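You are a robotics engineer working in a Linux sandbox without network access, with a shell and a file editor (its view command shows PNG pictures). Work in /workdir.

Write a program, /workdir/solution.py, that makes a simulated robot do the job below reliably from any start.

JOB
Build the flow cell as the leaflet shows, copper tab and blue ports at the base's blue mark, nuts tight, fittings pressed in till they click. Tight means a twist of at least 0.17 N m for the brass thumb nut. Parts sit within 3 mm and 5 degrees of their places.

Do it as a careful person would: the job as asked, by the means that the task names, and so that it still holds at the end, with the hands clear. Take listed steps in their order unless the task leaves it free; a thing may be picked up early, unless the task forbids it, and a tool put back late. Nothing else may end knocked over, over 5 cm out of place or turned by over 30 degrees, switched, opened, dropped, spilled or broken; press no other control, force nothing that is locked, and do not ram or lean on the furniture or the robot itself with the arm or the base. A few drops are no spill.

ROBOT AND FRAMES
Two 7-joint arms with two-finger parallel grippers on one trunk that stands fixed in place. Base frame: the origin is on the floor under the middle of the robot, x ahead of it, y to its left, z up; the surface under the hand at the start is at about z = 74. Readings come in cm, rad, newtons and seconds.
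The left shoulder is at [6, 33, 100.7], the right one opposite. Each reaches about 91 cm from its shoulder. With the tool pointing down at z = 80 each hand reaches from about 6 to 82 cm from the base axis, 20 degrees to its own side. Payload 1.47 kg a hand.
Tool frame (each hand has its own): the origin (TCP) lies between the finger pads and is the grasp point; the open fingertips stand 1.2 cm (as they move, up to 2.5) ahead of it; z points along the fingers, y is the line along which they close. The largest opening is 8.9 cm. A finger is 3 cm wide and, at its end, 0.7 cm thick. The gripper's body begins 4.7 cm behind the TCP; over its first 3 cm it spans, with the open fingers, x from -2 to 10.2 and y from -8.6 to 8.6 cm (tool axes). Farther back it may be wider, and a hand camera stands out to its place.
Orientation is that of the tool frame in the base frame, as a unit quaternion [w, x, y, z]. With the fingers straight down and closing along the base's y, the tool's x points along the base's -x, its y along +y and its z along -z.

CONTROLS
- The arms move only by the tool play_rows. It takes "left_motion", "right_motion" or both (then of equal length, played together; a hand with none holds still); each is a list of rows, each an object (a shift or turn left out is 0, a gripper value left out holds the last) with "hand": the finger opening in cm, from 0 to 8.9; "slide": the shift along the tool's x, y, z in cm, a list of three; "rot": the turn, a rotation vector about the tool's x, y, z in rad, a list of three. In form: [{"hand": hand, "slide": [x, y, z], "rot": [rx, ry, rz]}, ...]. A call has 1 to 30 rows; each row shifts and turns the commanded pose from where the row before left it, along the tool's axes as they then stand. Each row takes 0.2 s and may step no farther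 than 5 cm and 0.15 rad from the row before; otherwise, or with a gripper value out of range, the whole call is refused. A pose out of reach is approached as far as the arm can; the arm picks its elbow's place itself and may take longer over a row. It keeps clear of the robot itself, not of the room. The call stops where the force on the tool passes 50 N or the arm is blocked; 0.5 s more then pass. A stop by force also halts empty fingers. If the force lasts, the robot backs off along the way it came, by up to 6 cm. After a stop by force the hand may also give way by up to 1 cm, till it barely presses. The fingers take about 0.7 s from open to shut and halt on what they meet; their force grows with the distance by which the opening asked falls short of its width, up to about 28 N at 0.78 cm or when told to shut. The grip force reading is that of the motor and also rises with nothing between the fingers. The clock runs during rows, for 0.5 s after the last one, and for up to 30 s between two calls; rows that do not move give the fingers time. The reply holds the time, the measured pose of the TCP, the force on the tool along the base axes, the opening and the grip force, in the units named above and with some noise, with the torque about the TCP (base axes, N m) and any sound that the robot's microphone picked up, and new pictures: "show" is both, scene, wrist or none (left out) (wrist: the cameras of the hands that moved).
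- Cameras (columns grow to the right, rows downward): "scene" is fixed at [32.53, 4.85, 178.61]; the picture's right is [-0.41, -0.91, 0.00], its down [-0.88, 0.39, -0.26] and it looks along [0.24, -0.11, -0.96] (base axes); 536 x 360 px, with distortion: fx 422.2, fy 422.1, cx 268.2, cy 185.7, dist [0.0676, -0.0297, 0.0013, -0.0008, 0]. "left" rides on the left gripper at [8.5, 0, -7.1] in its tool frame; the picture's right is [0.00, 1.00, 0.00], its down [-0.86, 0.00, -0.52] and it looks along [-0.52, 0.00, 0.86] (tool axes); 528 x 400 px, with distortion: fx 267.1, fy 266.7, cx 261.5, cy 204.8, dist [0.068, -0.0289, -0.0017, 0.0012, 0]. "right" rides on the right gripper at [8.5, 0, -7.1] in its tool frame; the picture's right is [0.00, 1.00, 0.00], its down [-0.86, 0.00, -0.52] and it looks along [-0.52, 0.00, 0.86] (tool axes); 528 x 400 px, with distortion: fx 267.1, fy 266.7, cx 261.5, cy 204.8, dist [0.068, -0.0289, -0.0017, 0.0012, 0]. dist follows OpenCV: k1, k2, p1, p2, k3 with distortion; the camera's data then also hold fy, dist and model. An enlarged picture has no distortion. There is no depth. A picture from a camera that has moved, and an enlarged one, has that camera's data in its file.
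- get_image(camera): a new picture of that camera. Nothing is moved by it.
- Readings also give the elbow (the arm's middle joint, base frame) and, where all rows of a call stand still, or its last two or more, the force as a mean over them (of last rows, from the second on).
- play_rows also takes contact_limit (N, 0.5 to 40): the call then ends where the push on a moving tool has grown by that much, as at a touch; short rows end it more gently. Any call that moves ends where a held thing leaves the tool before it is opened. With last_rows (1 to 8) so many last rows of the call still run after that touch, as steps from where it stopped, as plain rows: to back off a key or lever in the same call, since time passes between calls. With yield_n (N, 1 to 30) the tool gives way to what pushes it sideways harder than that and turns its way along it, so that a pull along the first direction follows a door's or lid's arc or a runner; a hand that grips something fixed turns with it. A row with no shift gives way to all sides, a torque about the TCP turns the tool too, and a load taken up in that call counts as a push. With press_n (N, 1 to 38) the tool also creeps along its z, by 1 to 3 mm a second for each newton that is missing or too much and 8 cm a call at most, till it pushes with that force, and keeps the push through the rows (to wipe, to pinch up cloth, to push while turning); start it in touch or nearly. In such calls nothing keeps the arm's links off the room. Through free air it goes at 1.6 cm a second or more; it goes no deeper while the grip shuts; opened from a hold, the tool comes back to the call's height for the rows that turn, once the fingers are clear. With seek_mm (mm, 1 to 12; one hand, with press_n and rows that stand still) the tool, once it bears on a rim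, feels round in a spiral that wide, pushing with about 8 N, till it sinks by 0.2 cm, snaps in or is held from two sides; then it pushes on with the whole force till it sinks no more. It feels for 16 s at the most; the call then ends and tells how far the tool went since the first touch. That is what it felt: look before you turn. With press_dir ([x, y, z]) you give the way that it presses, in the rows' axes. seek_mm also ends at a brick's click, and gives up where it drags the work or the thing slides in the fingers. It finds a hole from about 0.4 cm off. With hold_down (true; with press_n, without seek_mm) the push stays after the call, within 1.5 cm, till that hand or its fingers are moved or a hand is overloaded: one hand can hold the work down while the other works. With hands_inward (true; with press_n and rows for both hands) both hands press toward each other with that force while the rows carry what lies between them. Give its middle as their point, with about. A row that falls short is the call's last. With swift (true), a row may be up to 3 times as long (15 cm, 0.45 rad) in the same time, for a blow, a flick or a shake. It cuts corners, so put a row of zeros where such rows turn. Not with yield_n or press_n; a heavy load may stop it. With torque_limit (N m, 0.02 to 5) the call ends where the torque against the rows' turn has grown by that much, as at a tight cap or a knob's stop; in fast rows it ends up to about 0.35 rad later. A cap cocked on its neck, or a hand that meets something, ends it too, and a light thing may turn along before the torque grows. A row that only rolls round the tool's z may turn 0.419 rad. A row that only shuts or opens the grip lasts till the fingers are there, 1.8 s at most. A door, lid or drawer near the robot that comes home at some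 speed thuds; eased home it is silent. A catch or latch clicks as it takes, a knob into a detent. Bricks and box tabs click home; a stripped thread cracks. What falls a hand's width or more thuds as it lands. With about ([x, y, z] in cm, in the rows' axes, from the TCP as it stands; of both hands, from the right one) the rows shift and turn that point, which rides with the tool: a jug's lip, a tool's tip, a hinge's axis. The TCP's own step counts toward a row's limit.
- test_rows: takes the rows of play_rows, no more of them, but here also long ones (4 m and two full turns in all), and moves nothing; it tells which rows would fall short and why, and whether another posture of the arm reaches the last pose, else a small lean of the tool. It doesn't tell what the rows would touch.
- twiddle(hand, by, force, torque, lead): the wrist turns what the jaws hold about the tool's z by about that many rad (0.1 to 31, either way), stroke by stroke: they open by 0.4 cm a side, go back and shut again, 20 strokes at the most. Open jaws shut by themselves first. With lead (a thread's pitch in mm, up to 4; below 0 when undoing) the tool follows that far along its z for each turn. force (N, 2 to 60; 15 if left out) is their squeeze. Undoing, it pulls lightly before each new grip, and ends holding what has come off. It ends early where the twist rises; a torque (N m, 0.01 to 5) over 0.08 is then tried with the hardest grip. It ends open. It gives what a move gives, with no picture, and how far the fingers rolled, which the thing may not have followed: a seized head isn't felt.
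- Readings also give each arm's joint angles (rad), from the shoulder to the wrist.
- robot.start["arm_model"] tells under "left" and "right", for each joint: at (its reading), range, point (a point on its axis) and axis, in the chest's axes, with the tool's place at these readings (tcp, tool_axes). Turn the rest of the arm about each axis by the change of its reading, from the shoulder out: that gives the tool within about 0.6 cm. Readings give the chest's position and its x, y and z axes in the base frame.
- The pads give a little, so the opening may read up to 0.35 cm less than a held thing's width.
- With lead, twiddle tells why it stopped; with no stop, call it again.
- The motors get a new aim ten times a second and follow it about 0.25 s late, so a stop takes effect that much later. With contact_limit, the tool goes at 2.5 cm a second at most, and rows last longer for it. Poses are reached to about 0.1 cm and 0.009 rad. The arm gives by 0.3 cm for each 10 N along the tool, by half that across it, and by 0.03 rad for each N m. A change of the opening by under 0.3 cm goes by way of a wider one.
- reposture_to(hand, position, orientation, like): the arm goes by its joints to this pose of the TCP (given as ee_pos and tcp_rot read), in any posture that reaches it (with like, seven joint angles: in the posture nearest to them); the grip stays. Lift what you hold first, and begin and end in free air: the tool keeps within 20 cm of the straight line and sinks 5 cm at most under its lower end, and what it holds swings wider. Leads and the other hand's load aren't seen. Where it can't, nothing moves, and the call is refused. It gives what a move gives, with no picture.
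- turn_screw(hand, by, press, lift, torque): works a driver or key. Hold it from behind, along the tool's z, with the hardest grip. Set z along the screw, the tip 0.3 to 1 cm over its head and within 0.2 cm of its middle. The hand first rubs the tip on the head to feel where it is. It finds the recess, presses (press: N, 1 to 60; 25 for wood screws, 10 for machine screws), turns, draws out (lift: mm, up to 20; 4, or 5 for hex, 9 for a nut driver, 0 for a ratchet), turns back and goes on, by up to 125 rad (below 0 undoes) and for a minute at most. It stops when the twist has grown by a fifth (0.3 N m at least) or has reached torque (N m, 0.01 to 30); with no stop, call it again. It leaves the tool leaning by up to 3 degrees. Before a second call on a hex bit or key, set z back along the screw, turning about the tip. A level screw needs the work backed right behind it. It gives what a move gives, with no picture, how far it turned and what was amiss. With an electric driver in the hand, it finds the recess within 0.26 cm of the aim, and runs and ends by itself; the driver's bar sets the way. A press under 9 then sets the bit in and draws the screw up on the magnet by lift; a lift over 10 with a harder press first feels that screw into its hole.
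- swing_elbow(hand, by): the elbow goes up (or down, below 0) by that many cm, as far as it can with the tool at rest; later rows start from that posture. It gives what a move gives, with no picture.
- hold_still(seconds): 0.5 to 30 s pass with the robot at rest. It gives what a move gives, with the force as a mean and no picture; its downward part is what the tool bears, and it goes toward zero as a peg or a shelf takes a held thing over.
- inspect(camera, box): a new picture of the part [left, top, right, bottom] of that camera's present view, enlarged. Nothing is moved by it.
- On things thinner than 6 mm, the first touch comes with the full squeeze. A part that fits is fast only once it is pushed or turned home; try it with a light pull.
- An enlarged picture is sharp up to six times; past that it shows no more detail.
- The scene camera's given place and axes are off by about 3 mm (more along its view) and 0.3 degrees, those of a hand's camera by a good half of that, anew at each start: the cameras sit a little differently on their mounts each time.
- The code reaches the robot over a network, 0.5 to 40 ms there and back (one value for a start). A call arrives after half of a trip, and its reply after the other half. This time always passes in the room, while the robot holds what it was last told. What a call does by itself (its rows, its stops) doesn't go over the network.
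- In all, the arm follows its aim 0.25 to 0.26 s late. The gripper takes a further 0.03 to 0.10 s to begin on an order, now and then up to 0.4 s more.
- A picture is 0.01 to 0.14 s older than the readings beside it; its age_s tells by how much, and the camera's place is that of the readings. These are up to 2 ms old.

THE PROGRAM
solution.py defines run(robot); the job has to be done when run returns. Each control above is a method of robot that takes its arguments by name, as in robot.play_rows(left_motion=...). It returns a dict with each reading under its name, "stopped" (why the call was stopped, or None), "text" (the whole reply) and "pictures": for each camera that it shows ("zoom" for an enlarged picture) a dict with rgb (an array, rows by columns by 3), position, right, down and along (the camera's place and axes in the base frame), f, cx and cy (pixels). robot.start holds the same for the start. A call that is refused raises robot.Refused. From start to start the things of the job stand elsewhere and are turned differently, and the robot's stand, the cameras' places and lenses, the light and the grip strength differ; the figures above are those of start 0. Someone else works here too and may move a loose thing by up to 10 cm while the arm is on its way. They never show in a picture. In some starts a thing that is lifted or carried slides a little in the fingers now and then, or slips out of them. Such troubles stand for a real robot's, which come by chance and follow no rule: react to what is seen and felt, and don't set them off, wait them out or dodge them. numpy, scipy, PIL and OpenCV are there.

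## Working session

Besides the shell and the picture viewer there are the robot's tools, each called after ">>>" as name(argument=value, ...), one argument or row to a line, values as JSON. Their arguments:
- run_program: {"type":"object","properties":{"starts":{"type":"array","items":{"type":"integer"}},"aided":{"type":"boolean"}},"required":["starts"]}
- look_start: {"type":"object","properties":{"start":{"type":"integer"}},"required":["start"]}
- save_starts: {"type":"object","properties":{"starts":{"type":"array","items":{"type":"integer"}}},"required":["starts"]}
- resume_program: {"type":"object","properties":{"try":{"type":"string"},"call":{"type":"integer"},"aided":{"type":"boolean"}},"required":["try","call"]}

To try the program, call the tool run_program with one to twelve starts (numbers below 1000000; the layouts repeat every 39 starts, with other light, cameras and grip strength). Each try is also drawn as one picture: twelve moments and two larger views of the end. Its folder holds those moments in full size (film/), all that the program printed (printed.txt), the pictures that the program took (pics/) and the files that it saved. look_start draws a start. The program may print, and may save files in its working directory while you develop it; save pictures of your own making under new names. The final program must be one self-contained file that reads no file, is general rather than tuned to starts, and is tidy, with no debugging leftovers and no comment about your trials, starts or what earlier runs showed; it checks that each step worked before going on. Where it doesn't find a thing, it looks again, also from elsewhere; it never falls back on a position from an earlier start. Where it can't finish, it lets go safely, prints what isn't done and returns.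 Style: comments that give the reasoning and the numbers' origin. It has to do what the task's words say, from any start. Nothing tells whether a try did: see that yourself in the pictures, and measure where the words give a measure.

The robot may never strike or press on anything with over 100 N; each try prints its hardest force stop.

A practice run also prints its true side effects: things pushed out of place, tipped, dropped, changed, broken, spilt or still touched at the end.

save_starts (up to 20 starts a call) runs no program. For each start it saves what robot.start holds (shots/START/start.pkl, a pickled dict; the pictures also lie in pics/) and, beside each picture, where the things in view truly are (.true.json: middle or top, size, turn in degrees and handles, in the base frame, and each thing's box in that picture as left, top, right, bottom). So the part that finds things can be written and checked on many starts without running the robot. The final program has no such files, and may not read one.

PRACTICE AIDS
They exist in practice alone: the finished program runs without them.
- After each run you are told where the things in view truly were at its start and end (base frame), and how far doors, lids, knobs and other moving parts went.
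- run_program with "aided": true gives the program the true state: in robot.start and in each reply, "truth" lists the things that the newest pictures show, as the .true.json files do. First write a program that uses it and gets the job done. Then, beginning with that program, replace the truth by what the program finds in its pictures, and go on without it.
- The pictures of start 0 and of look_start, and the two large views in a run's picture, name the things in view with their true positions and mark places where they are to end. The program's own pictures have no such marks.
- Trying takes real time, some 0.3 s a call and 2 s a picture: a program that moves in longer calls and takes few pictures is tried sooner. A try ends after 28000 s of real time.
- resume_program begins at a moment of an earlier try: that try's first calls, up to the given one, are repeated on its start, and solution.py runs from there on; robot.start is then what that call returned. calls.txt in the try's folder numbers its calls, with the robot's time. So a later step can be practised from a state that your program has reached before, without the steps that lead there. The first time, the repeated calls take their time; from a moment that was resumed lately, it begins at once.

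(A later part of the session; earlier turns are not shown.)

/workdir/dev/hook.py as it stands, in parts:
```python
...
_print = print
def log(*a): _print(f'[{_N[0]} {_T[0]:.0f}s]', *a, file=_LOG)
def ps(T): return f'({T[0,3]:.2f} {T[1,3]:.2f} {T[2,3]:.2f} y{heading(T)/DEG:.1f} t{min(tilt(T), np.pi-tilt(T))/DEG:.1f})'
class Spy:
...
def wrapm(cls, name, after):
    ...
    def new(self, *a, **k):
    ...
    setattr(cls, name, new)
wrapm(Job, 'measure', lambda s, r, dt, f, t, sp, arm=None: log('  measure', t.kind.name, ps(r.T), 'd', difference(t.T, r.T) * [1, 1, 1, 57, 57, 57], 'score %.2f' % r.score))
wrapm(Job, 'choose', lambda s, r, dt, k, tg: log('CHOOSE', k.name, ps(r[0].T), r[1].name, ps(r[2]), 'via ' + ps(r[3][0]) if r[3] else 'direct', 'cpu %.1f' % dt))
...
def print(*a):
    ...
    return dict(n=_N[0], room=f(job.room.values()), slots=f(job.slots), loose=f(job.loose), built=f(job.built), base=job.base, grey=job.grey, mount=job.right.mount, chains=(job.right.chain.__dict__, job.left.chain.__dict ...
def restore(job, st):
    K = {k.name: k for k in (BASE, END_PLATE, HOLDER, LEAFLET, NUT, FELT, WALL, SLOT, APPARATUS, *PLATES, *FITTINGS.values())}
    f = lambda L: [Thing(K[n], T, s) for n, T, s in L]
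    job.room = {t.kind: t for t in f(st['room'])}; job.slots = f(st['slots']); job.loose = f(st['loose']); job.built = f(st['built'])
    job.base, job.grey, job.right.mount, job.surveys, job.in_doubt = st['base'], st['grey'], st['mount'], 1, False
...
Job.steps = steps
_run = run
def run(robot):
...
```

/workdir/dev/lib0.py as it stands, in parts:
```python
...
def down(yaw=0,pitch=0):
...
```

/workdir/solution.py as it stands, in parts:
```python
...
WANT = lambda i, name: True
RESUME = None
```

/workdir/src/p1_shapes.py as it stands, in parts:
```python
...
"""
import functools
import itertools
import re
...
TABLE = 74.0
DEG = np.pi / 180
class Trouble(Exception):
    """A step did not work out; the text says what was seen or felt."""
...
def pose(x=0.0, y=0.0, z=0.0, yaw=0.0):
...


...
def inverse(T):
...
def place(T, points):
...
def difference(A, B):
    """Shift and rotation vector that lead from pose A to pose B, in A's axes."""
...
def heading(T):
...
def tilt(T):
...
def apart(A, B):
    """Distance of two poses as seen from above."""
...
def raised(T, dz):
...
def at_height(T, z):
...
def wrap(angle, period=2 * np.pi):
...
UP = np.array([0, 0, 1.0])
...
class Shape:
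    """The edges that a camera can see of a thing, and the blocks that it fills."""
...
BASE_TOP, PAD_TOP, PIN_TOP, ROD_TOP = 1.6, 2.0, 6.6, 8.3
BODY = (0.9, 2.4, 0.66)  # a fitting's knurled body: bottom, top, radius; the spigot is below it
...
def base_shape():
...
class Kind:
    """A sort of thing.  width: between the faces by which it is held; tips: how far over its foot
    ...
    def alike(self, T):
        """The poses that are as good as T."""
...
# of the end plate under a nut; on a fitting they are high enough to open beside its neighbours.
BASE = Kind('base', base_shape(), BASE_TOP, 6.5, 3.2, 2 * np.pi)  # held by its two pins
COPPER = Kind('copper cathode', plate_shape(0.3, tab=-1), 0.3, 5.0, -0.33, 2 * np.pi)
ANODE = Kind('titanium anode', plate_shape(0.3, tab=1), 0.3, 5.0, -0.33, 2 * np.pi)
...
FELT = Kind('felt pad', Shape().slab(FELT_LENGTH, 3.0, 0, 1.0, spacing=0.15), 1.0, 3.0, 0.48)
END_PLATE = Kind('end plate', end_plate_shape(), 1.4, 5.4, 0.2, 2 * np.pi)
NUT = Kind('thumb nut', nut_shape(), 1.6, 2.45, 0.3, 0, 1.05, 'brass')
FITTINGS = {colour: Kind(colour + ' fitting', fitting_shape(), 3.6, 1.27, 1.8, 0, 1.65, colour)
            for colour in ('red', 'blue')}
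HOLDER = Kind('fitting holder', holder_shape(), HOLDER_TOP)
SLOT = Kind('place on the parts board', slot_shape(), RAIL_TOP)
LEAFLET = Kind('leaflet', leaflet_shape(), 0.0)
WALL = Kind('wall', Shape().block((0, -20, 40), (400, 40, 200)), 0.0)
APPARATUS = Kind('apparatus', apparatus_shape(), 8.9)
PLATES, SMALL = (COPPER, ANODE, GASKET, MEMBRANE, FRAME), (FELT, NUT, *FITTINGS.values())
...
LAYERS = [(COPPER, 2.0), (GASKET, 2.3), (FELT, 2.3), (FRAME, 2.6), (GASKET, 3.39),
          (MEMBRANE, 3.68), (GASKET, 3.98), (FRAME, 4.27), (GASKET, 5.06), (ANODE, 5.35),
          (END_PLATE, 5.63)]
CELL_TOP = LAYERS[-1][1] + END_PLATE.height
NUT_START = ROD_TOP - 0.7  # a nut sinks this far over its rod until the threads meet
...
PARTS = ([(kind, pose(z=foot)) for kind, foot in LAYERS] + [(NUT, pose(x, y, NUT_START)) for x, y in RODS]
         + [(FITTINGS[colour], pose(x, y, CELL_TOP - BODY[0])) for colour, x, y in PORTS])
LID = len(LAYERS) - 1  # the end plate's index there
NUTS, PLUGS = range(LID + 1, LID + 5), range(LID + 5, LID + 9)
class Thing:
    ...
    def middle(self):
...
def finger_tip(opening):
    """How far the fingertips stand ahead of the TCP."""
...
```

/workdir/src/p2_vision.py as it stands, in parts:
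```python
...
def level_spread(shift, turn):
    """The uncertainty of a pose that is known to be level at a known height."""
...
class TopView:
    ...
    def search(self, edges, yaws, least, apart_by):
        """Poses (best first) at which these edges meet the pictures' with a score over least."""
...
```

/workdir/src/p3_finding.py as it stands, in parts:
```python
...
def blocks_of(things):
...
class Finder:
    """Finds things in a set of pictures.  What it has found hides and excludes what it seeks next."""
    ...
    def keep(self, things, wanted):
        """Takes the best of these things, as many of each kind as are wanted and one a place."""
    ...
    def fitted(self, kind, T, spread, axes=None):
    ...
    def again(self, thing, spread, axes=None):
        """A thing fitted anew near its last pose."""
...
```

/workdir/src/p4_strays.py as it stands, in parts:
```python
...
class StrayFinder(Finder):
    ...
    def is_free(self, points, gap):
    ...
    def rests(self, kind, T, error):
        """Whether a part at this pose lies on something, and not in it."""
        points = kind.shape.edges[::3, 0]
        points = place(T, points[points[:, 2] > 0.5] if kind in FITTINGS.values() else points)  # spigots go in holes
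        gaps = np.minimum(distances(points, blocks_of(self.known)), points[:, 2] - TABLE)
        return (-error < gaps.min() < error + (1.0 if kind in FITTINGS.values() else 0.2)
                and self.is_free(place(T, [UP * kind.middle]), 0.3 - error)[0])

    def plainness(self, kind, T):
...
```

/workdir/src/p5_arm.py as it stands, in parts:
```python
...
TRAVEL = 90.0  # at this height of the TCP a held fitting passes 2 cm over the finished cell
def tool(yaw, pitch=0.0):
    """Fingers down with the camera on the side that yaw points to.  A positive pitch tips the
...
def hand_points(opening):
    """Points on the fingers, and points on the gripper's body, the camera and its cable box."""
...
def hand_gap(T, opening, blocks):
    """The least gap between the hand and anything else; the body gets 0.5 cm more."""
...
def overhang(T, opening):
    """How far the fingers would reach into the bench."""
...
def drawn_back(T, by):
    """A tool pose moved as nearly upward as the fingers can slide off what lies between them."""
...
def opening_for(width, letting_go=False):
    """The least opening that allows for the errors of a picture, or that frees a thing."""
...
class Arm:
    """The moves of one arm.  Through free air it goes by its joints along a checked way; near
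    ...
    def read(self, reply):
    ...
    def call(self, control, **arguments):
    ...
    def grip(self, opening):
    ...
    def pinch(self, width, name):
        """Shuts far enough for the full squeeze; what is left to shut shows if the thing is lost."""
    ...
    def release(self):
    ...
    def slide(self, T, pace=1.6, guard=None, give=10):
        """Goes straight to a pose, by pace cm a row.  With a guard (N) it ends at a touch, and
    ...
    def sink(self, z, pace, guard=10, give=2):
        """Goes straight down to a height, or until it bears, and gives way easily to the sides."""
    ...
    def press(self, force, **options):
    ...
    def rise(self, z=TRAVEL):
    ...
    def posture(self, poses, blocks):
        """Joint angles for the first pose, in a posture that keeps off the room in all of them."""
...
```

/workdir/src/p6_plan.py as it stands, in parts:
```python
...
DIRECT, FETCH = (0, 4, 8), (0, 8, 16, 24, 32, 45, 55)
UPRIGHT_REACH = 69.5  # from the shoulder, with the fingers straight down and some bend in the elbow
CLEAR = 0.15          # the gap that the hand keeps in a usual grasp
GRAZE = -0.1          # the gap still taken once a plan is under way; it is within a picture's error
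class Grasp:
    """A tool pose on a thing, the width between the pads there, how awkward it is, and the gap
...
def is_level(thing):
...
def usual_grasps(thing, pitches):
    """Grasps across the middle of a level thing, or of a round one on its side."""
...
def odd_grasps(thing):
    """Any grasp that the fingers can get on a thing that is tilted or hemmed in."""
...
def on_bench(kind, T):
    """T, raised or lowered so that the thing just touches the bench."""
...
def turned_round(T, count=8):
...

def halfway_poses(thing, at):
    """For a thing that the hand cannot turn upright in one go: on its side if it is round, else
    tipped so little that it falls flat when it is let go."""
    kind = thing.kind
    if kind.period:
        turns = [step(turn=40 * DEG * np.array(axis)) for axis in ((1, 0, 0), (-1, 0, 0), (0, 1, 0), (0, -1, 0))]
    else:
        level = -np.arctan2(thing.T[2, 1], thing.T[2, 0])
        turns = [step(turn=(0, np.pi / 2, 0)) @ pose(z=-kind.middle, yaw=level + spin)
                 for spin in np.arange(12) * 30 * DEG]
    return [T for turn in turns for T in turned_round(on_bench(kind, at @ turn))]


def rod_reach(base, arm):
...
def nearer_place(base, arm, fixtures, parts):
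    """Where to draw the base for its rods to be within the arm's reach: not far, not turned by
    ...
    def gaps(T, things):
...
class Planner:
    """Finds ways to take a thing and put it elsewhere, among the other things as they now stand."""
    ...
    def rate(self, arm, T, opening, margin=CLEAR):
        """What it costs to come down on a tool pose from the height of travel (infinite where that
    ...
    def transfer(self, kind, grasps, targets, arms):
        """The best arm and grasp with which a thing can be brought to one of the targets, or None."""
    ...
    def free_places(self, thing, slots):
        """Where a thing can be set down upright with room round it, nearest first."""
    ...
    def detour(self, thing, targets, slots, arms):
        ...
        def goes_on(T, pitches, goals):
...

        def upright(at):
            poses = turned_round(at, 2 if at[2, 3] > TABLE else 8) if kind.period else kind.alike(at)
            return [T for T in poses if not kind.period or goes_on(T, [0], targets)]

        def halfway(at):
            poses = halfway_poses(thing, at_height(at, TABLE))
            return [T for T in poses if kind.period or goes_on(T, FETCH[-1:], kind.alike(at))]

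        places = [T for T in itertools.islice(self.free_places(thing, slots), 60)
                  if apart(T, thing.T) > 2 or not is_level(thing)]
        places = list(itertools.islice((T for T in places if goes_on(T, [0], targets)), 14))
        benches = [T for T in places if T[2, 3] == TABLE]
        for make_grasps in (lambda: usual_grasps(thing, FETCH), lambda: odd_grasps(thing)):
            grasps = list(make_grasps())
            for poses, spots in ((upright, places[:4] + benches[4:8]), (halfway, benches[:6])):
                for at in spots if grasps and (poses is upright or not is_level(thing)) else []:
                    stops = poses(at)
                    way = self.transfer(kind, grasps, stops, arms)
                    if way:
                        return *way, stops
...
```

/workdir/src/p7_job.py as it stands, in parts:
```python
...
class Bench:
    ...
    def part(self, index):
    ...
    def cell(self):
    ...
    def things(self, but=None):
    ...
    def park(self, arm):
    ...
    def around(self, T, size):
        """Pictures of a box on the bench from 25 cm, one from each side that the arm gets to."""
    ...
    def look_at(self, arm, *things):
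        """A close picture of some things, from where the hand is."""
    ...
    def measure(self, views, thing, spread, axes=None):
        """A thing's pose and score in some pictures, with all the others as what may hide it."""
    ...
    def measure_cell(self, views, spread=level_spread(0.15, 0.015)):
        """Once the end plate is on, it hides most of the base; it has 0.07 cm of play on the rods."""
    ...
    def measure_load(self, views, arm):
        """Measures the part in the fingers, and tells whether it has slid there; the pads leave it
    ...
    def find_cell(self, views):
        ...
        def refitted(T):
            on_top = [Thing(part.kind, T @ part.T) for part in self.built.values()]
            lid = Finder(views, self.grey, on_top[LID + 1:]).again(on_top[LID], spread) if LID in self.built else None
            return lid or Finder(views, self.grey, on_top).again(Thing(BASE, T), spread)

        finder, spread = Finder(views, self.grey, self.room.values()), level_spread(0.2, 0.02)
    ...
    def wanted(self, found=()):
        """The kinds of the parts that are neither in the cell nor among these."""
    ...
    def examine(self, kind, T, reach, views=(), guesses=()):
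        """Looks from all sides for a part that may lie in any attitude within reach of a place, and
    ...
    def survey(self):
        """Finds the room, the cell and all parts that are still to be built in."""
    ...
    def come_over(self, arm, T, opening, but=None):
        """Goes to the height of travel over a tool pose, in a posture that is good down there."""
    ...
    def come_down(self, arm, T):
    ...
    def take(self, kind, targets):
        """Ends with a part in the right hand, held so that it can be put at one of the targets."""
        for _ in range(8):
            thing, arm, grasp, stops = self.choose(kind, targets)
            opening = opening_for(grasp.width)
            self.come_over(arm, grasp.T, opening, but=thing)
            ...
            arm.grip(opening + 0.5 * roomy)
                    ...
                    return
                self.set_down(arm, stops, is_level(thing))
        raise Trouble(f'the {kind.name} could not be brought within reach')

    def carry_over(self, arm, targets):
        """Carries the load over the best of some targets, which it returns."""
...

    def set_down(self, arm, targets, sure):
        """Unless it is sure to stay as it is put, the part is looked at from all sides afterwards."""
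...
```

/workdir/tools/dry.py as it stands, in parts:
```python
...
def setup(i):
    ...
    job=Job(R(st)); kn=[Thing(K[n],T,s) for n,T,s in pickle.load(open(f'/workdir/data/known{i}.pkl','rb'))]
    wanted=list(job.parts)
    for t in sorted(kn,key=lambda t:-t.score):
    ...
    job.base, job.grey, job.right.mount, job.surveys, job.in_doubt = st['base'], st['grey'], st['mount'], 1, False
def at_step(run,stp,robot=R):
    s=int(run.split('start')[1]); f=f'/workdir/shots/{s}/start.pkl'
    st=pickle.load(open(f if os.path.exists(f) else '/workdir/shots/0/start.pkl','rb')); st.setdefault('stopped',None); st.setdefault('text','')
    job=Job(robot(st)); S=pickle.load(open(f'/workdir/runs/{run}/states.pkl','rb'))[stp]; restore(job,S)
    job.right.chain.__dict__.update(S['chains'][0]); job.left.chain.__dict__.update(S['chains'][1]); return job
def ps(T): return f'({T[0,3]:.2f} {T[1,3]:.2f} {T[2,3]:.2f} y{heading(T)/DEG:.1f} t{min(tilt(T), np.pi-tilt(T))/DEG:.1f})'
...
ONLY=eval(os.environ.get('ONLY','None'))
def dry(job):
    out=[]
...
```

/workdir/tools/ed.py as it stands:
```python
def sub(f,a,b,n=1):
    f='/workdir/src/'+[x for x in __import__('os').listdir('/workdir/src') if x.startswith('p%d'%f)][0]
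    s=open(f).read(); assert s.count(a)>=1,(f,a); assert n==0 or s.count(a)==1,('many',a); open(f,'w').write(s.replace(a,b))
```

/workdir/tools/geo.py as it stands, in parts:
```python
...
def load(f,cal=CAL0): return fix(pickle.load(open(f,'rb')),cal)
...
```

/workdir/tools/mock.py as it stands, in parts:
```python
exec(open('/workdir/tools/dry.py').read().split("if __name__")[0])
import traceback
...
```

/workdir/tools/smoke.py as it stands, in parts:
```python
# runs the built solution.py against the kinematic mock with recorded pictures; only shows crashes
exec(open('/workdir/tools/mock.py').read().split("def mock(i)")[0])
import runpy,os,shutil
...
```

```bash
cd /workdir; python3 - <<'E'
s=open('/workdir/src/p7_job.py').read()
s=s[:s.index('    def set_down(self')]
s=s.replace('''                self.set_down(arm, stops, is_level(thing))
''','''                thing = self.set_down(arm, stops, sure=is_level(thing))
                if thing.fallen:
                    self.loose.remove(thing)
                    if not self.examine(kind, thing.T, 6, guesses=[thing.T]):
                        raise Trouble(f'the {kind.name} is not where it was set down')
''')
s+='''    def set_down(self, arm, targets, sure=False):
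        """Returns the part, marked as fallen unless it is sure to stay just as it is put."""
        target = self.carry_over(arm, targets)
        try:
            slid = self.measure_load(self.look_at(arm, arm.held()), arm)
        except Trouble:  # however it hangs, the descent ends where it touches
            slid = True
        target = self.carry_over(arm, targets) if slid else target
        put = target @ inverse(arm.load.T)
        put = raised(put, overhang(put, arm.span))
        arm.slide(raised(put, 6))
        if not arm.slide(raised(put, 0.7), pace=0.45, guard=4):
            arm.slide(raised(put, -0.5), pace=0.07, guard=2.5)
        thing = Thing(arm.load.kind, target)
        thing.fallen = slid or not sure
        self.loose.append(thing)
        arm.release()
        return thing

    def get_clear(self):
        """Sets down what the hands hold, upright if that can be done, and lifts them."""
        for arm in (self.right, self.left):
            if arm.load:
                arm.rise()
                held, planner = arm.held(), Planner(self.things())

                def as_held(thing, at):
                    T = on_bench(thing.kind, pose(*at[:2, 3] - thing.T[:2, 3]) @ thing.T)
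                    return turned_round(raised(T, overhang(T @ inverse(arm.load.T), arm.span)))

                for poses, slots in ((upright_poses, self.slots), (halfway_poses, []), (as_held, [])):
                    targets = [T for at in itertools.islice(planner.free_places(held, slots), 5) for T in poses(held, at)]
                    if planner.put(arm, held.kind, arm.load.T, arm.span, targets, GRAZE) is not None:
                        break
                self.set_down(arm, targets)
            if arm.span:
                arm.release()
            if arm.T[2, 3] < TRAVEL - 3:
                arm.slide(drawn_back(arm.T, 3), pace=0.5)
            arm.rise()
'''
open('/workdir/src/p7_bench.py','w').write(s)
E
rm src/p7_job.py
cat > src/p8_job.py <<'E'


# ---------------------------------------------------------------------------------------------
# The leaflet's steps
# ---------------------------------------------------------------------------------------------

HOVER = 84.2   # a part's foot, when it is measured over the cell: clear of rods and fittings
PITCH = 0.1    # of the M6 rods' thread
TORQUE = 0.22  # N m; 0.17 is asked for, and the wrist reads torques to about 0.03
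# How far a nut turns from the start of its thread until it meets the end plate.
ALL_THE_WAY = (NUT_START - CELL_TOP) / PITCH * 2 * np.pi


class Job(Bench):
    def __init__(self, robot):
        super().__init__(robot)
        self.turned, self.tight = {}, False  # how far each nut has been turned; whether all are tight

    def draw_base_near(self):
        """Nuts are turned with the fingers straight down.  If a rod stands too far out for that,
        the base is drawn nearer, as little as will do."""
        arm, planner = self.right, Planner(self.things())
        goal = nearer_place(self.base, arm, [*self.room.values(), *self.slots], self.loose)
        top = max([3.0] + [part.T[2, 3] + part.kind.height for part in self.built.values()])
        handle = self.part(LID) if LID in self.built else Thing(PIN_PAIR, self.base @ pose(z=top, yaw=np.pi / 2))
        opening = opening_for(handle.kind.width) + 0.3
        grasp = min(usual_grasps(handle, FETCH), key=lambda g: g.cost + planner.rate(arm, g.T, opening)[0])
        hold = inverse(grasp.T) @ self.base
        self.come_over(arm, grasp.T, opening)
        arm.grip(opening)
        self.measure_cell(self.look_at(arm, self.cell()[0]))
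        self.come_down(arm, self.base @ inverse(hold))
        arm.pinch(grasp.width, handle.kind.name)
        arm.slide(goal @ inverse(hold), pace=0.2, give=25)
        self.base = pose(*(arm.T @ hold)[:2, 3], TABLE, heading(arm.T @ hold))
        arm.release()
        self.measure_cell(self.look_at(arm, self.cell()[0]))

    # ----- putting a part in -----

    def aim(self, spot):
        """Holds the load over its spot in the cell, measures both in one picture, and returns the
        tool pose that seats it."""
        arm, kind = self.right, self.right.load.kind
        spot = inverse(self.base) @ self.carry_over(arm, kind.alike(self.base @ spot))
        arm.slide(at_height(self.base @ spot, HOVER) @ inverse(arm.load.T))
        views = self.look_at(arm, self.cell()[0], arm.held())
        slid = self.measure_load(views, arm)
        self.measure_cell(views)
        put = self.base @ spot @ inverse(arm.load.T)
        if kind in FITTINGS.values():  # the ports are in the end plate, wherever its play has left it
            lid = self.part(LID)
            put = self.measure(views, lid, level_spread(0.07, 0.01)).T @ inverse(lid.T) @ put
        gap = hand_gap(put, opening_for(arm.span, letting_go=True), blocks_of(self.things()))
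        if gap < GRAZE or slid and kind in SMALL:
            raise Trouble(f'the {kind.name} has slid in the fingers')
        return put

    def lower(self, put, entry):
        """Lowers the load until it bears, slowly from where it may first touch (entry: how far
        over its seat that is).  Returns how far short of the seat it came to rest."""
        arm, start = self.right, raised(put, entry + 0.3)
        arm.slide(at_height(put, arm.T[2, 3]), pace=0.3)
        if not arm.slide(start, pace=0.5, guard=5):
            for _ in range(2):
                if apart(arm.T, start) > 0.07:
                    arm.slide(start)
            # The tapers of pins and holes take up what is left of the error, if the arm gives way.
            if not arm.sink(put[2, 3] + max(entry - 0.7, -0.35), 0.1) and entry > 0.35:
                arm.sink(put[2, 3] - 0.35, 0.2)
        return arm.T[2, 3] - put[2, 3]

    def settle(self, put):
        """A part that has stopped on a taper goes on once the arm has given way."""
        arm = self.right
        for _ in range(3):
            before = arm.T[2, 3]
            arm.sink(put[2, 3] - 0.35, 0.1)
            if arm.T[2, 3] > before - 0.08:
                break
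        return arm.T[2, 3] - put[2, 3]

    def build_in(self, index, seat):
        """Takes a part and brings it to its spot in the cell; seat does the last centimetres
        and tells whether that worked."""
        arm, (kind, spot) = self.right, PARTS[index]
        self.take(kind, kind.alike(self.base @ spot))
        for attempt in range(4):
            if seat(self.aim(spot), attempt):
                self.built[index] = Thing(kind, spot)
                arm.release()
                return
            arm.slide(raised(arm.T, 1), pace=0.3)
            arm.rise(TRAVEL - 3)
        raise Trouble(f'the {kind.name} does not go into its place')

    def check_part(self, index):
        """Looks whether a part has stayed in its place."""
        views = self.look_at(self.right, self.cell()[0], self.part(index))
        self.measure_cell(views)
        if self.measure(views, self.part(index), [0.06, 0.06, 0.2, 0, 0, 0.01]).score < 0.3:
            raise Trouble(f'the {self.built.pop(index).kind.name} is not in its place')

    # ----- the stack -----

    def stack(self, index):
        arm, (kind, foot) = self.right, LAYERS[index]
        entry = {FELT: 0.6, END_PLATE: ROD_TOP - foot}.get(kind, PIN_TOP - foot)

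        def seat(put, attempt):
            # Fingertips that reach round a thin plate come to rest on the layer below it.
            allowed = 0.15 + overhang(raised(put, -foot), kind.width)
            if self.lower(put, entry) > allowed and self.settle(put) > allowed and attempt:
                arm.press(6, seek_mm=2)
                arm.sink(put[2, 3] - 0.35, 0.2)
            return -0.25 < arm.T[2, 3] - put[2, 3] < allowed

        for thing, T in itertools.product(self.loose, kind.alike(self.base @ pose(z=foot))):
            if thing.kind is kind and np.abs(difference(T, thing.T) * [1, 1, 1, 3, 3, 3]).max() < 0.18:
                self.loose.remove(thing)  # it has slipped from the fingers right into its place
                self.built[index] = Thing(kind, pose(z=foot))
                return
        self.build_in(index, seat)
        self.check_part(index)

    # ----- the nuts -----

    def turn_nut(self, index, by):
        """Turns a nut by that much at most, and tells whether it got tight."""
        arm, planner, nut, opening = self.right, Planner(self.things()), self.part(index), 3.6
        grasp = min(usual_grasps(nut, [0]), key=lambda g: planner.rate(arm, g.T, opening, GRAZE)[0])
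        self.come_over(arm, grasp.T, opening)
        arm.grip(opening)
        self.measure_cell(self.look_at(arm, self.cell()[0], nut))
        self.come_down(arm, self.part(index).T @ inverse(grasp.hold))
        nut = self.built.pop(index)  # it counts as there again once the fingers have felt it
        arm.pinch(NUT.width, NUT.name)
        self.built[index] = nut
        arm.call('twiddle', hand='right', by=float(by), lead=10 * PITCH, torque=TORQUE)
        self.turned[index] += float(re.search(r'rolled: (\S+)', arm.text)[1])
        nut.T = at_height(nut.T, max(CELL_TOP, NUT_START - self.turned[index] / (2 * np.pi) * PITCH))
        stalled = re.search(r'too hard.* about (\S+) N m', arm.text)
        tight = 'torque asked' in arm.text or bool(stalled) and float(stalled[1]) >= 0.2
        arm.span = 0.0  # twiddle ends open
        arm.slide(raised(arm.T, 2.5), pace=0.5)
        arm.rise()
        if tight and self.turned[index] < ALL_THE_WAY - 2 * np.pi:
            raise Trouble('a nut turns hard before it is down')
        if self.turned[index] > ALL_THE_WAY + 8 * np.pi:
            del self.built[index]
            raise Trouble('a nut spins without taking the thread')
        return tight

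    def turn_left(self, index):
        """The rods stand outside the stack, so a nut that pressed before the others are on would
        tip the end plate up over their threads.  Each is first run down to 0.13 cm over it."""
        return ALL_THE_WAY - 0.13 / PITCH * 2 * np.pi - self.turned[index]

    def screw_on(self, index):
        def seat(put, attempt):
            if self.lower(put, ROD_TOP - NUT_START) > 0.1 and self.settle(put) > 0.25 and attempt:
                self.right.press(6, seek_mm=2)
                self.settle(put)
            return abs(self.right.T[2, 3] - put[2, 3]) < 0.25

        if index not in self.built:
            self.turned[index], self.tight = 0.0, False
            self.build_in(index, seat)
        self.turn_nut(index, self.turn_left(index))

    def tighten(self):
        """Tightens crosswise.  Each nut relieves the others, so it goes round until none yields."""
        firm = 0
        for index in itertools.islice(itertools.cycle(NUTS), 24):
            before = self.turned[index]
            tight = self.turn_nut(index, 31)
            firm = 0 if not tight else firm + 1 if self.turned[index] - before < 0.3 else 1
            if firm == len(NUTS):
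                self.tight = True
                return
        raise Trouble('the nuts do not get tight')

    # ----- the fittings -----

    def press_in(self, index):
        arm = self.right

        def seat(put, attempt):
            def latched():
                return arm.sounds[before:][-1:] in (['snap'], ['click'])

            before = len(arm.sounds)
            if self.lower(put, BODY[0]) > 0.1 and not latched():
                self.settle(put)
            for force in (6, 10, 16):
                if not latched():
                    on_rim = arm.T[2, 3] - put[2, 3] > 0.6 and force > 6
                    arm.press(force, **({'seek_mm': 2} if on_rim else {}))
            return latched()

        self.build_in(index, seat)
        self.check_part(index)

    def press_home(self):
        """A fitting that is knocked pops out of its catch, by too little to be seen; so after a pop
        each one is pressed down with the shut fingertips."""
        arm, heard = self.right, len(self.right.sounds)
        for index in PLUGS:
            def over(turn):
                return self.part(index).T @ pose(z=PARTS[index][0].height + finger_tip(0) + 0.8) @ tool(turn)

            planner = Planner(self.things())
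            turn = min(np.arange(8) * 45 * DEG, key=lambda turn: planner.rate(arm, over(turn), 0.0)[0])
            self.come_over(arm, over(turn), 0.0)
            self.measure_cell(self.look_at(arm, self.cell()[0]))
            arm.grip(0.0)
            self.come_down(arm, over(turn))
            if not arm.sink(over(turn)[2, 3] - 1.3, 0.1, guard=4, give=10):
                raise Trouble(f'a {self.built.pop(index).kind.name} is not in its port')
            arm.press(16)
            arm.rise()
        del arm.sounds[:heard]

    # ----- the whole -----

    def to_do(self):
        """The steps that are left, in the leaflet's order."""
        if self.base is not None and not self.tight and rod_reach(self.base, self.right) > UPRIGHT_REACH + 1:
            yield 'bring the base within reach', self.draw_base_near
        for index, (kind, _) in enumerate(PARTS):
            if index == PLUGS[0] and not self.tight:
                yield 'tighten the nuts', self.tighten
            if index not in self.built or index in NUTS and self.turn_left(index) > 3:
                action = self.screw_on if index in NUTS else self.press_in if index in PLUGS else self.stack
                yield f'part {index + 1} ({kind.name})', functools.partial(action, index)
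        if 'pop' in self.right.sounds:
            yield 'press the fittings home', self.press_home

    def work(self):
        """After a mishap it gets clear, looks at everything anew and goes on from there, until one
        step has taken ten tries."""
        tries, name, in_doubt = collections.Counter(), 'survey', True
        while any(self.to_do()) and tries[name] < 10:
            try:
                if in_doubt:
                    self.get_clear()
                    self.survey()
                name, action = next(self.to_do())
                action()
                in_doubt = False
            except Trouble as trouble:
                print(f'{trouble}; looking again')
                in_doubt = True
            tries[name] += 1


def run(robot):
    job = Job(robot)
    job.work()
    try:
        job.get_clear()
        job.park(job.right)
    except Trouble as trouble:
        print(trouble)
    left = [name for name, _ in job.to_do()]
    print('Not done: ' + '; '.join(left) if left else 'The cell is built.')
E
cat > /tmp/e.py <<'E'
import sys; sys.path.insert(0,'/workdir/tools')
from ed import sub
sub(1,'import functools\n','import collections\nimport functools\n')
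sub(1,"""BASE = Kind('base', base_shape(), BASE_TOP, 6.5, 3.2, 2 * np.pi)  # held by its two pins
""","""BASE = Kind('base', base_shape(), BASE_TOP, period=2 * np.pi)
PIN_PAIR = Kind('pins', Shape(), 2.4, 6.5, 0.2)  # what stands out of the stack; the base is drawn by it
""")
sub(6,'''def halfway_poses(thing, at):''','''def upright_poses(thing, at):
    """On the rails a plate has to lie along them; on the bench any heading will do."""
    return turned_round(at, 2 if at[2, 3] > TABLE else 8) if thing.kind.period else thing.kind.alike(at)


def halfway_poses(thing, at):''')
s=open('/workdir/src/p6_plan.py').read()
s=s[:s.index("        def upright(at):")]+'''        def upright(at):
            return [T for T in upright_poses(thing, at) if not kind.period or goes_on(T, [0], targets)]

        def halfway(at):
            return [T for T in halfway_poses(thing, at) if kind.period or goes_on(T, FETCH[-1:], kind.alike(at))]

        def places(slots, count):
            free = (T for T in self.free_places(thing, slots) if apart(T, thing.T) > 2 or not is_level(thing))
            return itertools.islice((T for T in free if goes_on(T, [0], targets)), count)

        for grasps in (usual_grasps(thing, FETCH), odd_grasps(thing)):
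            grasps = list(grasps)
            for stops in itertools.chain(map(upright, places(slots, 4)), map(upright, places([], 8)),
                                         map(halfway, places([], 0 if is_level(thing) else 6))) if grasps else []:
                way = self.transfer(kind, grasps, stops, arms)
                if way:
                    return *way, stops
        return None
'''
open('/workdir/src/p6_plan.py','w').write(s)
sub(4,'''        return (-error < gaps.min() < error + (1.0 if kind in FITTINGS.values() else 0.2)
                and self.is_free(place(T, [UP * kind.middle]), 0.3 - error)[0])
''','''        return (-error < gaps.min() < error + (1.0 if kind in FITTINGS.values() else 0.2)
                and all(np.linalg.norm(T[:3, 3] - t.T[:3, 3]) > 0.22 for t in self.known if t.kind is kind))
''')
sub(7,'''            on_top = [Thing(part.kind, T @ part.T) for part in self.built.values()]
            lid = Finder(views, self.grey, on_top[LID + 1:]).again(on_top[LID], spread) if LID in self.built else None
            return lid or Finder(views, self.grey, on_top).again(Thing(BASE, T), spread)
''','''            parts = {index: Thing(part.kind, T @ part.T) for index, part in self.built.items()}
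            return Finder(views, self.grey, parts.values()).again(parts.get(LID, Thing(BASE, T)), spread)
''')
E
python3 /tmp/e.py; cat src/p*.py > /tmp/all.py; python3 -m pyflakes /tmp/all.py 2>/dev/null || python3 -m py_compile /tmp/all.py; wc -l /tmp/all.py
```

```text
2182 /tmp/all.py
```

```bash
cd /workdir; cat > /tmp/e.py <<'E'
import sys; sys.path.insert(0,'/workdir/tools')
from ed import sub
sub(7,'''        self.room[BASE] = Thing(BASE, T)  # to keep clear of while it is looked at
        finder = Finder(self.around(T, (6.5, 4.7, 4.2)) + views, self.grey)
        T = finder.again(self.room.pop(BASE), level_spread(0.3, 0.02)).T
''','''        finder = Finder(self.around(T, (6.5, 4.7, 4.2)) + views, self.grey)
        T = finder.fitted(BASE, T, level_spread(0.3, 0.02)).T
''')
sub(7,'''        if thing.kind.height < 0.5 and place(grasp.hold, (0, 0, 0))[2] > finger_tip(grasp.width) - 0.2:
''','''        if thing.kind.height < 0.5 and grasp.under < 0.2:
''')
sub(6,'''    """A tool pose on a thing, the width between the pads there, how awkward it is, and the gap
    that the hand has to keep."""

    def __init__(self, thing, T, width, cost=0.0, margin=CLEAR):
        self.T, self.hold, self.width, self.cost, self.margin = T, inverse(T) @ thing.T, width, cost, margin
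''','''    """A tool pose on a thing, with the width between the pads there, how awkward it is, the gap
    that the hand has to keep, and how far the fingers stand out under the thing's foot."""

    def __init__(self, thing, T, width, cost, margin):
        self.T, self.hold, self.width, self.cost, self.margin = T, inverse(T) @ thing.T, width, cost, margin
        self.under = -place(inverse(self.hold), hand_points(round(width, 1))[0])[:, 2].min()
''')
sub(6,'''0.6 * abs(pitch) / DEG)  # the least''','''0.6 * abs(pitch) / DEG, CLEAR)  # the least''')
sub(6,'''                under = -place(inverse(T), fingers)[:, 2].min()  # it falls by this when it is set down
                cost = (0.25 * np.linalg.norm(point - thing.middle()) + 0.7 * abs(pitch) + 1.5 * abs(axis[2])
                        + 2 * (0.8 - depth) + 0.3 * corner + 0.4 * (width != kind.width) + np.clip(under, 0, 1))
                yield Grasp(thing, G, width, cost, GRAZE / 2)
''','''                # Best are an upright hand, a deep grip near the middle and little to fall when set down.
                grasp = Grasp(thing, G, width, 0.7 * abs(pitch) + 1.5 * abs(axis[2]), GRAZE / 2)
                grasp.cost += (2 * (0.8 - depth) + 0.3 * corner + 0.25 * np.linalg.norm(point - thing.middle())
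                               + 0.4 * (width != kind.width) + np.clip(grasp.under, 0, 1))
                yield grasp
''')
sub(5,'''    def __init__(self, robot, name, rest):
        self.robot, self.name, self.rest = robot, name, rest
''','''    def __init__(self, robot, name, rest, last_seen):
        self.robot, self.name, self.rest, self.last_seen = robot, name, rest, last_seen
''')
sub(5,'''        self.lost = None                  # what they have lost, posed where that was
''','')
sub(5,'''            self.lost, self.load = self.held(), None
            raise Trouble(f'the {self.lost.kind.name} is no longer in the {self.name} hand')
''','''            lost, self.load = self.held(), None
            self.last_seen[lost.kind] = lost.T
            raise Trouble(f'the {lost.kind.name} is no longer in the {self.name} hand')
''')
sub(7,'''        self.right = Arm(robot, 'right', pose(36, -28, 102) @ tool(0))
        self.left = Arm(robot, 'left', pose(25, 42, 105) @ tool(-30 * DEG))
''','''        self.last_seen = {}  # for each kind, where a part of it last went missing
        self.right = Arm(robot, 'right', pose(36, -28, 102) @ tool(0), self.last_seen)
        self.left = Arm(robot, 'left', pose(25, 42, 105) @ tool(-30 * DEG), self.last_seen)
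''')
sub(7,'''        lost = [arm.lost for arm in (self.right, self.left) if arm.lost]
        for kind in set(self.wanted(self.loose)):
            T = next((at_height(t.T, TABLE + 2) for t in lost if t.kind is kind), raised(self.base, 2))
            spots = [self.base @ spot for index, (part, spot) in enumerate(PARTS)
                     if part is kind and index == len(self.built)]
            self.examine(kind, T, 70, views, spots)
''','''        for kind in dict.fromkeys(self.wanted(self.loose)):
            due = [self.base @ spot for part, spot in PARTS[len(self.built):][:1] if part is kind]
            self.examine(kind, self.last_seen.get(kind, self.base), 70, views, due)
''')
sub(7,'''        for _ in range(2):
            views = self.around(pose(*T[:3, 3], 45 * DEG)''','''        self.last_seen[kind] = T
        for _ in range(2):
            views = self.around(pose(*T[:3, 3], 45 * DEG)''')
sub(7,'''                self.loose.remove(thing)
                raise Trouble(f'the {kind.name} is not where it was')''','''                self.loose.remove(thing)
                self.last_seen[kind] = thing.T
                raise Trouble(f'the {kind.name} is not where it was')''')
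E
python3 /tmp/e.py
python3 - <<'E'
s=open('/workdir/dev/hook.py').read()
a=s.index("wrapm(Job, 'measure'"); b=s.index("_run = run")
s=s[:a]+'''def true_of(kind, T):
    key = {'gasket': 'gasket', 'flow frame': 'frame', 'thumb nut': 'nut', 'felt pad': 'felt', 'copper cathode': 'copper', 'titanium anode': 'anode'}.get(kind.name, kind.name)
    c = place(T, (0, 0, kind.height / 2)); L = [t for t in _TRUTH[0] or [] if all(w in t['name'] for w in key.split())]
    t = min(L, key=lambda t: np.linalg.norm(c - t['centre']), default=None)
    return t and f"truth d {np.array(t['centre']) - c} yaw {t.get('yaw')} tilt {t.get('tilt')}"
wrapm(Job, 'measure', lambda s, r, dt, f, t, sp, axes=None: log('  measure', t.kind.name, ps(r.T), 'd', difference(t.T, r.T) * [1, 1, 1, 57, 57, 57], 'score %.2f' % r.score))
wrapm(Job, 'choose', lambda s, r, dt, k, tg: log('CHOOSE', k.name, ps(r[0].T), 'fallen' * r[0].fallen, r[1].name, ps(r[2].T), 'w%.1f' % r[2].width, 'odd' * (r[2].margin < 0), 'via ' + ps(r[3][0]) if r[3] else 'direct', 'cpu %.1f' % dt))
wrapm(Job, 'lower', lambda s, r, dt, put, e: log('  LOWER short %.2f' % r, 'off', difference(put, s.right.T)[:2]))
wrapm(Job, 'study_base', lambda s, r, dt, v: log('BASE', ps(s.base), 'mount', difference(np.eye(4), s.right.mount) * [1, 1, 1, 1e3, 1e3, 1e3]))
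wrapm(Job, 'find_parts', lambda s, r, dt, v: log('SURVEY cpu %.0f' % dt, *['\\n      %s %s %.2f' % (t.kind.name, ps(t.T), t.score) for t in [*s.room.values(), *r]]))
wrapm(Job, 'settle', lambda s, r, dt, put: log('  SETTLE short %.2f' % r, 'off', difference(put, s.right.T)[:2]))
wrapm(Job, 'set_down', lambda s, r, dt, *a, **k: log('  SETDOWN', ps(r.T), 'fallen' * r.fallen))
_CASES = []
def _stray(s, r, dt, kind, point, reach, guesses=()):
    log('STRAY', kind.name, point, reach, len(s.views), 'cpu %.0f' % dt, r and (ps(r.T) + ' T%.0f' % (tilt(r.T) / DEG), '%.2f' % r.score, true_of(kind, r.T)))
    _CASES.append(dict(n=_N[0], kind=kind.name, point=point, reach=reach, guesses=list(guesses), views=[v.n for v in s.views], known=[(t.kind.name, t.T.copy(), t.score) for t in s.known], grey=s.grey, found=r and r.T.copy()))
    pickle.dump(_CASES, open('cases.pkl', 'wb'))
wrapm(StrayFinder, 'stray', _stray)
wrapm(Arm, 'picture', lambda s, r, dt, box: setattr(r, 'n', _N[0]))
def print(*a):
    _print(f'[{_N[0]}]', *a); log('PRINT', *a)
    if 'looking again' in str(a): _CAP[1] -= 1; dump()
def dump():
    pickle.dump(_PICS, open('pics.pkl', 'wb'))
def state(job):
    f = lambda L: [(t.kind.name, t.T.copy(), t.score, t.fallen) for t in L]
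    return dict(n=_N[0], room=f(job.room.values()), slots=f(job.slots), loose=f(job.loose), built=f(job.built.values()), keys=list(job.built), turned=dict(job.turned), tight=job.tight, base=job.base, grey=job.grey, mount=job.right.mount, chains=(job.right.chain.__dict__, job.left.chain.__dict__))
def restore(job, st):
    K = {k.name: k for k in (BASE, END_PLATE, HOLDER, LEAFLET, NUT, FELT, WALL, SLOT, APPARATUS, *PLATES, *FITTINGS.values())}
    def f(L):
        out = [Thing(K[x[0]], x[1], x[2]) for x in L]
        for t, x in zip(out, L): t.fallen = len(x) > 3 and x[3]
        return out
    job.room = {t.kind: t for t in f(st['room'])}; job.slots = f(st['slots']); job.loose = f(st['loose']); job.built = dict(zip(st.get('keys', range(30)), f(st['built'])))
    job.base, job.grey, job.right.mount, job.surveys = st['base'], st['grey'], st['mount'], 1
    job.turned = st.get('turned', {i: 38.0 for i in job.built}); job.tight = st.get('tight', len(job.built) > 15)
_to_do = Job.to_do; _STATES = {}; _CHOICES = {}
def number(name):
    if name.startswith('part'): i = int(name.split()[1]); return i + (i > 15)
    return {'b': 0, 't': 16, 'p': 21}[name[0]]
def to_do(job):
    for name, action in _to_do(job):
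        i = number(name)
        if not WANT(i, name): continue
        def act(i=i, name=name, action=action):
            _STATES.setdefault(i, state(job)); pickle.dump(_STATES, open('states.pkl', 'wb')); log('STEP', i, name); action()
        yield name, act
Job.to_do = to_do
_choose = Job.choose
def choose(job, kind, targets):
    _CHOICES[_N[0]] = dict(state(job), kind=kind.name, targets=targets); pickle.dump(_CHOICES, open('choices.pkl', 'wb'))
    return _choose(job, kind, targets)
Job.choose = choose
_work = Job.work
def work(job):
    _J[:] = [job]
    if RESUME:
        st = pickle.load(open(RESUME[0], 'rb'))[RESUME[1]]; restore(job, st); _N[0] = st['n']
        survey = job.survey
        def first(): job.survey = survey
        job.survey = first
    _work(job)
Job.work = work
'''+s[b:]
open('/workdir/dev/hook.py','w').write(s)
s=open('/workdir/tools/dry.py').read()
a=s.index("def restore"); b=s.index("def at_step")
h=open('/workdir/dev/hook.py').read(); r=h[h.index("def restore"):h.index("_to_do = ")]
s=s[:a]+r+s[b:]
s=s.replace("wanted=list(job.parts)","wanted=job.wanted()")
s=s.replace("def at_step(run,stp,robot=R):","def at_step(run,stp,robot=R,file='states'):").replace("{run}/states.pkl","{run}/{file}.pkl").replace("update(S['chains'][1]); return job","update(S['chains'][1]); job.S=S; return job")
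s=s[:s.index("def dry(job)")]+'''def describe(job,kind,targets):
    txt=''
    for _ in range(5):
        try: thing,arm,grasp,stop=job.choose(kind,targets)
        except Trouble as e:
            c=[t for t in job.loose if t.kind is kind]; txt+=' FAIL%s'%[t.T[:2,3].round().tolist() for t in c]
            if c: job.loose.remove(c[0])
            break
        job.loose.remove(thing); p=round((np.pi-tilt(grasp.T))/DEG)
        if stop is None:
            if p: txt+=f' p{p}'
            break
        T=Planner(job.things()).put(arm,kind,grasp.hold,grasp.width,stop); new=Thing(kind,T); new.fallen=thing.fallen
        if kind.period and tilt(T)>0.1: new.T=pose(*T[:2,3],TABLE,heading(T))
        job.loose.append(new)
        txt+=f' {arm.name[0].upper()}{p}'+(f'odd{grasp.width:.1f}' if grasp.margin<0 else '')+'>'+('rail' if T[2,3]>75.2 and kind in PLATES and tilt(T)<0.1 else 'half' if tilt(T)>0.1 else 'bench')
    return txt
def dry(job):
    out=[]
    if rod_reach(job.base,job.right)>UPRIGHT_REACH+1:
        g=nearer_place(job.base,job.right,[*job.room.values(),*job.slots],job.loose); out.append('nudge %.1f/%.0f>%.1f'%(apart(g,job.base),wrap(heading(g)-heading(job.base))/DEG,rod_reach(g,job.right))); job.base=g
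    for n,(kind,spot) in enumerate(PARTS):
        if n in job.built: continue
        if ONLY and n+1 not in ONLY:
            job.built[n]=Thing(kind,spot); c=[t for t in job.loose if t.kind is kind]; job.loose.remove(c[0]); continue
        txt=describe(job,kind,kind.alike(job.base@spot))
        if txt: out.append(f'{n+1}{kind.name[:4]}:'+txt)
        job.built[n]=Thing(kind,spot)
        if kind is NUT:
            pl=Planner(job.things())
            if min(pl.rate(job.right,g.T,3.6,GRAZE)[0] for g in usual_grasps(job.part(n),[0]))==np.inf: out.append(f'{n+1} NOTURN')
    return out
if __name__=='__main__':
    for i in sys.argv[1:]:
        t=time.time(); job,w=(at_step(i,0),[]) if 'start' in i else setup(int(i))
        try: o=dry(job)
        except Trouble as e: o=['TROUBLE',str(e)]
        print(i,'%.0fs'%(time.time()-t),[k.name for k in w] or '',' | '.join(o),flush=True)
'''
open('/workdir/tools/dry.py','w').write(s)
E
cat > /tmp/b.py <<'E'
exec(open('/workdir/tools/dry.py').read().split("ONLY=")[0])
job=at_step('024_start6',0); a=job.right; sh=a.chain.points[0]
for b in (0,15,30):
  for r in np.arange(69,74,0.25):
    T=pose(sh[0]+r*np.cos(b*DEG),sh[1]+r*np.sin(b*DEG),84)@tool(0)
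    if a.posture([at_height(T,90),T],[]) is None: print(b,r); break
E
python3 /tmp/b.py; (python3 tools/dry.py 024_start0 024_start9 024_start6 024_start1 024_start5 > /tmp/d1.txt 2>&1 &  python3 tools/dry.py 024_start8 024_start11 024_start12 024_start15 024_start16 024_start18 024_start19 > /tmp/d2.txt 2>&1; wait); cat /tmp/d1.txt /tmp/d2.txt
```

```text
0 70.25
15 70.25
30 70.25
024_start0 32s  7gask: p8 | 8flow: p8 | 9gask: L0>rail | 10tita: L0>rail | 17red : R32>bench
024_start9 93s  1copp: p8 | 6memb: L0>rail | 7gask: L0>rail | 8flow: L8>rail | 9gask: L0>rail | 10tita: L12odd7.4>rail | 17red : p4 | 19blue: R55odd1.3>bench
024_start6 43s  nudge 4.5/-24>69.2 | 3felt: R24>bench | 6memb: p4 | 7gask: L0>rail | 8flow: L8>rail | 9gask: L0>rail | 10tita: L0>rail | 16red : p4 | 19blue: p4
024_start1 81s  3felt: FAIL[[90.0, -36.0]] | 7gask: L0>rail | 8flow: p8 | 9gask: L8>rail | 10tita: L0>rail | 16red : p4 | 17red : R16>bench | 18blue: p4 | 19blue: FAIL[[79.0, -30.0]]
024_start5 47s  7gask: L0>rail | 9gask: L0>rail | 10tita: L0>rail | 17red : R16>bench | 18blue: p4 | 19blue: R24>bench
024_start8 40s  nudge 2.1/0>69.4 | 3felt: R16>bench | 7gask: L0>rail | 9gask: L0>rail | 10tita: L0>rail | 17red : R16>bench
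024_start11 85s  nudge 1.7/0>69.5 | 6memb: p4 | 7gask: L0>rail | 8flow: L0>rail | 9gask: L0>rail | 10tita: L0>rail | 14thum: p8 | 16red : p4 | 17red : R55odd1.3>bench | 19blue: FAIL[[74.0, -22.0]]
024_start12 95s  8flow: p4 | 9gask: p8 | 10tita: L0>rail | 15thum: R16>bench | 16red : R16>bench | 17red : R32>bench | 18blue: p8 | 19blue: FAIL[[78.0, -50.0]]
024_start15 48s  1copp: L0>bench | 3felt: R16>bench | 6memb: L0>rail | 7gask: L0>rail | 8flow: L8>rail | 9gask: L8>rail | 10tita: L8>rail | 14thum: p4 | 17red : R16>bench | 19blue: p4
024_start16 31s  8flow: p4 | 9gask: L8>rail | 10tita: L0>rail | 15thum: p4
024_start18 57s  1copp: p4 | 6memb: L0>rail | 7gask: L0>rail | 8flow: R24>rail | 9gask: L16>rail | 10tita: L45>rail | 14thum: p8 | 15thum: R24>bench | 17red : p8
024_start19 38s  7gask: L0>rail | 9gask: L0>rail | 10tita: L0>rail | 17red : R16>bench
```

```bash
cd /workdir; grep -h "CHOOSE felt" runs/024_start1/log.txt; grep -h "CHOOSE blue" runs/024_start1/log.txt runs/024_start11/log.txt runs/024_start12/log.txt; grep -h "blue fitting (" runs/024_start12/log.txt | head -3; python3 - <<'E'
import sys; sys.path.insert(0,'/workdir/tools')
from ed import sub
sub(6,"beyond < 0.8 and","beyond < 0.4 and")
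sub(8,"UPRIGHT_REACH + 1:","UPRIGHT_REACH + 0.6:")
E
sed -i 's/UPRIGHT_REACH+1:/UPRIGHT_REACH+0.6:/' tools/dry.py
cat > /tmp/b.py <<'E'
exec(open('/workdir/tools/dry.py').read().split("ONLY=")[0])
for run,stp,kind,xy in (('024_start1',3,FELT,(90,-36)),('024_start1',20,FITTINGS['blue'],(79,-30)),('024_start11',20,FITTINGS['blue'],(74,-22))):
    job=at_step(run,stp); th=min(job.loose,key=lambda t:apart(t.T,pose(*xy))); print(run,th.kind.name,ps(th.T)); pl=Planner(job.things(but=th))
    for nm,G in (('usual',usual_grasps(th,FETCH)),('odd',odd_grasps(th))):
        G=list(G); ok=[g for g in G if pl.rate(job.right,g.T,opening_for(g.width),g.margin)[0]<9]
        print(nm,len(G),len(ok),[(ps(g.T),g.width,round(g.under,2)) for g in ok[:4]])
E
python3 /tmp/b.py
```

```text
[70 137s] CHOOSE felt pad (90.41 -35.71 74.00 y99.8 t0.0) right (89.74 -35.82 77.28 y9.8 t45.0) via (56.00 -36.00 74.00 y0.0 t0.0) cpu 2.3
[99 180s] CHOOSE felt pad (43.96 -11.98 74.00 y-0.1 t0.0) right (43.96 -11.98 76.94 y179.9 t0.0) direct cpu 0.2
[643 1776s] CHOOSE blue fitting (76.29 -22.12 74.70 y0.0 t0.0) right (76.02 -22.19 78.58 y15.0 t8.0) direct cpu 10.1
[662 1814s] CHOOSE blue fitting (79.27 -29.64 74.64 y20.0 t90.0) right (81.49 -28.90 76.92 y18.6 t16.0) via (65.65 -28.00 74.64 y180.0 t90.0) cpu 3.7
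[680 1850s] CHOOSE blue fitting (65.65 -28.00 74.64 y180.0 t90.0) right (63.01 -28.00 76.76 y-0.0 t55.0) via (64.00 -28.00 74.00 y0.0 t0.0) cpu 2.5
[701 1888s] CHOOSE blue fitting (64.00 -28.00 74.00 y45.0 t0.0) right (64.00 -28.00 78.00 y-0.0 t0.0) direct cpu 1.9
[643 1729s] CHOOSE blue fitting (52.59 -33.70 74.00 y0.0 t0.0) right (52.59 -33.70 78.00 y0.0 t0.0) direct cpu 1.6
[662 1762s] CHOOSE blue fitting (73.82 -21.91 74.64 y0.0 t90.0) right (75.17 -21.99 76.78 y176.4 t8.0) via (65.65 -24.00 74.64 y180.0 t90.0) cpu 9.9
[678 1803s] CHOOSE blue fitting (65.65 -24.00 74.64 y180.0 t90.0) right (63.01 -24.00 76.76 y-0.0 t55.0) via (64.00 -24.00 74.00 y0.0 t0.0) cpu 2.9
[699 1841s] CHOOSE blue fitting (64.00 -24.00 74.00 y60.0 t0.0) right (64.00 -24.00 78.00 y15.0 t0.0) direct cpu 1.3
      blue fitting (77.51 -20.92 74.00 y0.0 t0.0) 0.74 
      blue fitting (77.93 -49.68 74.64 y-80.0 t90.0) 0.68
      blue fitting (77.51 -20.89 74.00 y0.0 t0.0) 0.70 
024_start1 felt pad (90.41 -35.71 74.00 y99.8 t0.0)
usual 26 0 []
odd 48 0 []
024_start1 blue fitting (79.27 -29.64 74.64 y20.0 t90.0)
usual 26 7 [('(80.74 -29.15 76.92 y-161.4 t16.0)', 1.27, np.float64(1.0)), ('(80.74 -29.15 76.92 y18.6 t16.0)', 1.27, np.float64(1.0)), ('(80.71 -29.16 76.99 y18.6 t24.0)', 1.27, np.float64(1.88)), ('(80.71 -29.16 76.99 y-161.4 t24.0)', 1.27, np.float64(1.88))]
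odd 112 27 [('(80.41 -29.26 76.76 y18.6 t12.0)', 1.27, np.float64(1.02)), ('(80.86 -29.11 77.02 y18.6 t24.0)', 1.27, np.float64(1.72)), ('(80.43 -29.25 76.99 y18.6 t35.0)', 1.27, np.float64(3.25)), ('(80.05 -29.38 76.88 y18.6 t45.0)', 1.27, np.float64(4.48))]
024_start11 blue fitting (73.82 -21.91 74.64 y0.0 t90.0)
usual 26 3 [('(75.36 -22.00 76.92 y176.4 t16.0)', 1.27, np.float64(1.0)), ('(75.36 -22.00 76.92 y-3.6 t16.0)', 1.27, np.float64(1.0)), ('(75.17 -21.99 76.78 y176.4 t8.0)', 1.27, np.float64(0.61))]
odd 112 23 [('(75.50 -22.01 77.02 y-3.6 t24.0)', 1.27, np.float64(1.72)), ('(75.04 -21.98 76.99 y-3.6 t35.0)', 1.27, np.float64(3.25)), ('(74.64 -21.96 76.88 y-3.6 t45.0)', 1.27, np.float64(4.48)), ('(75.02 -21.98 76.76 y176.4 t12.0)', 1.27, np.float64(1.02))]
```

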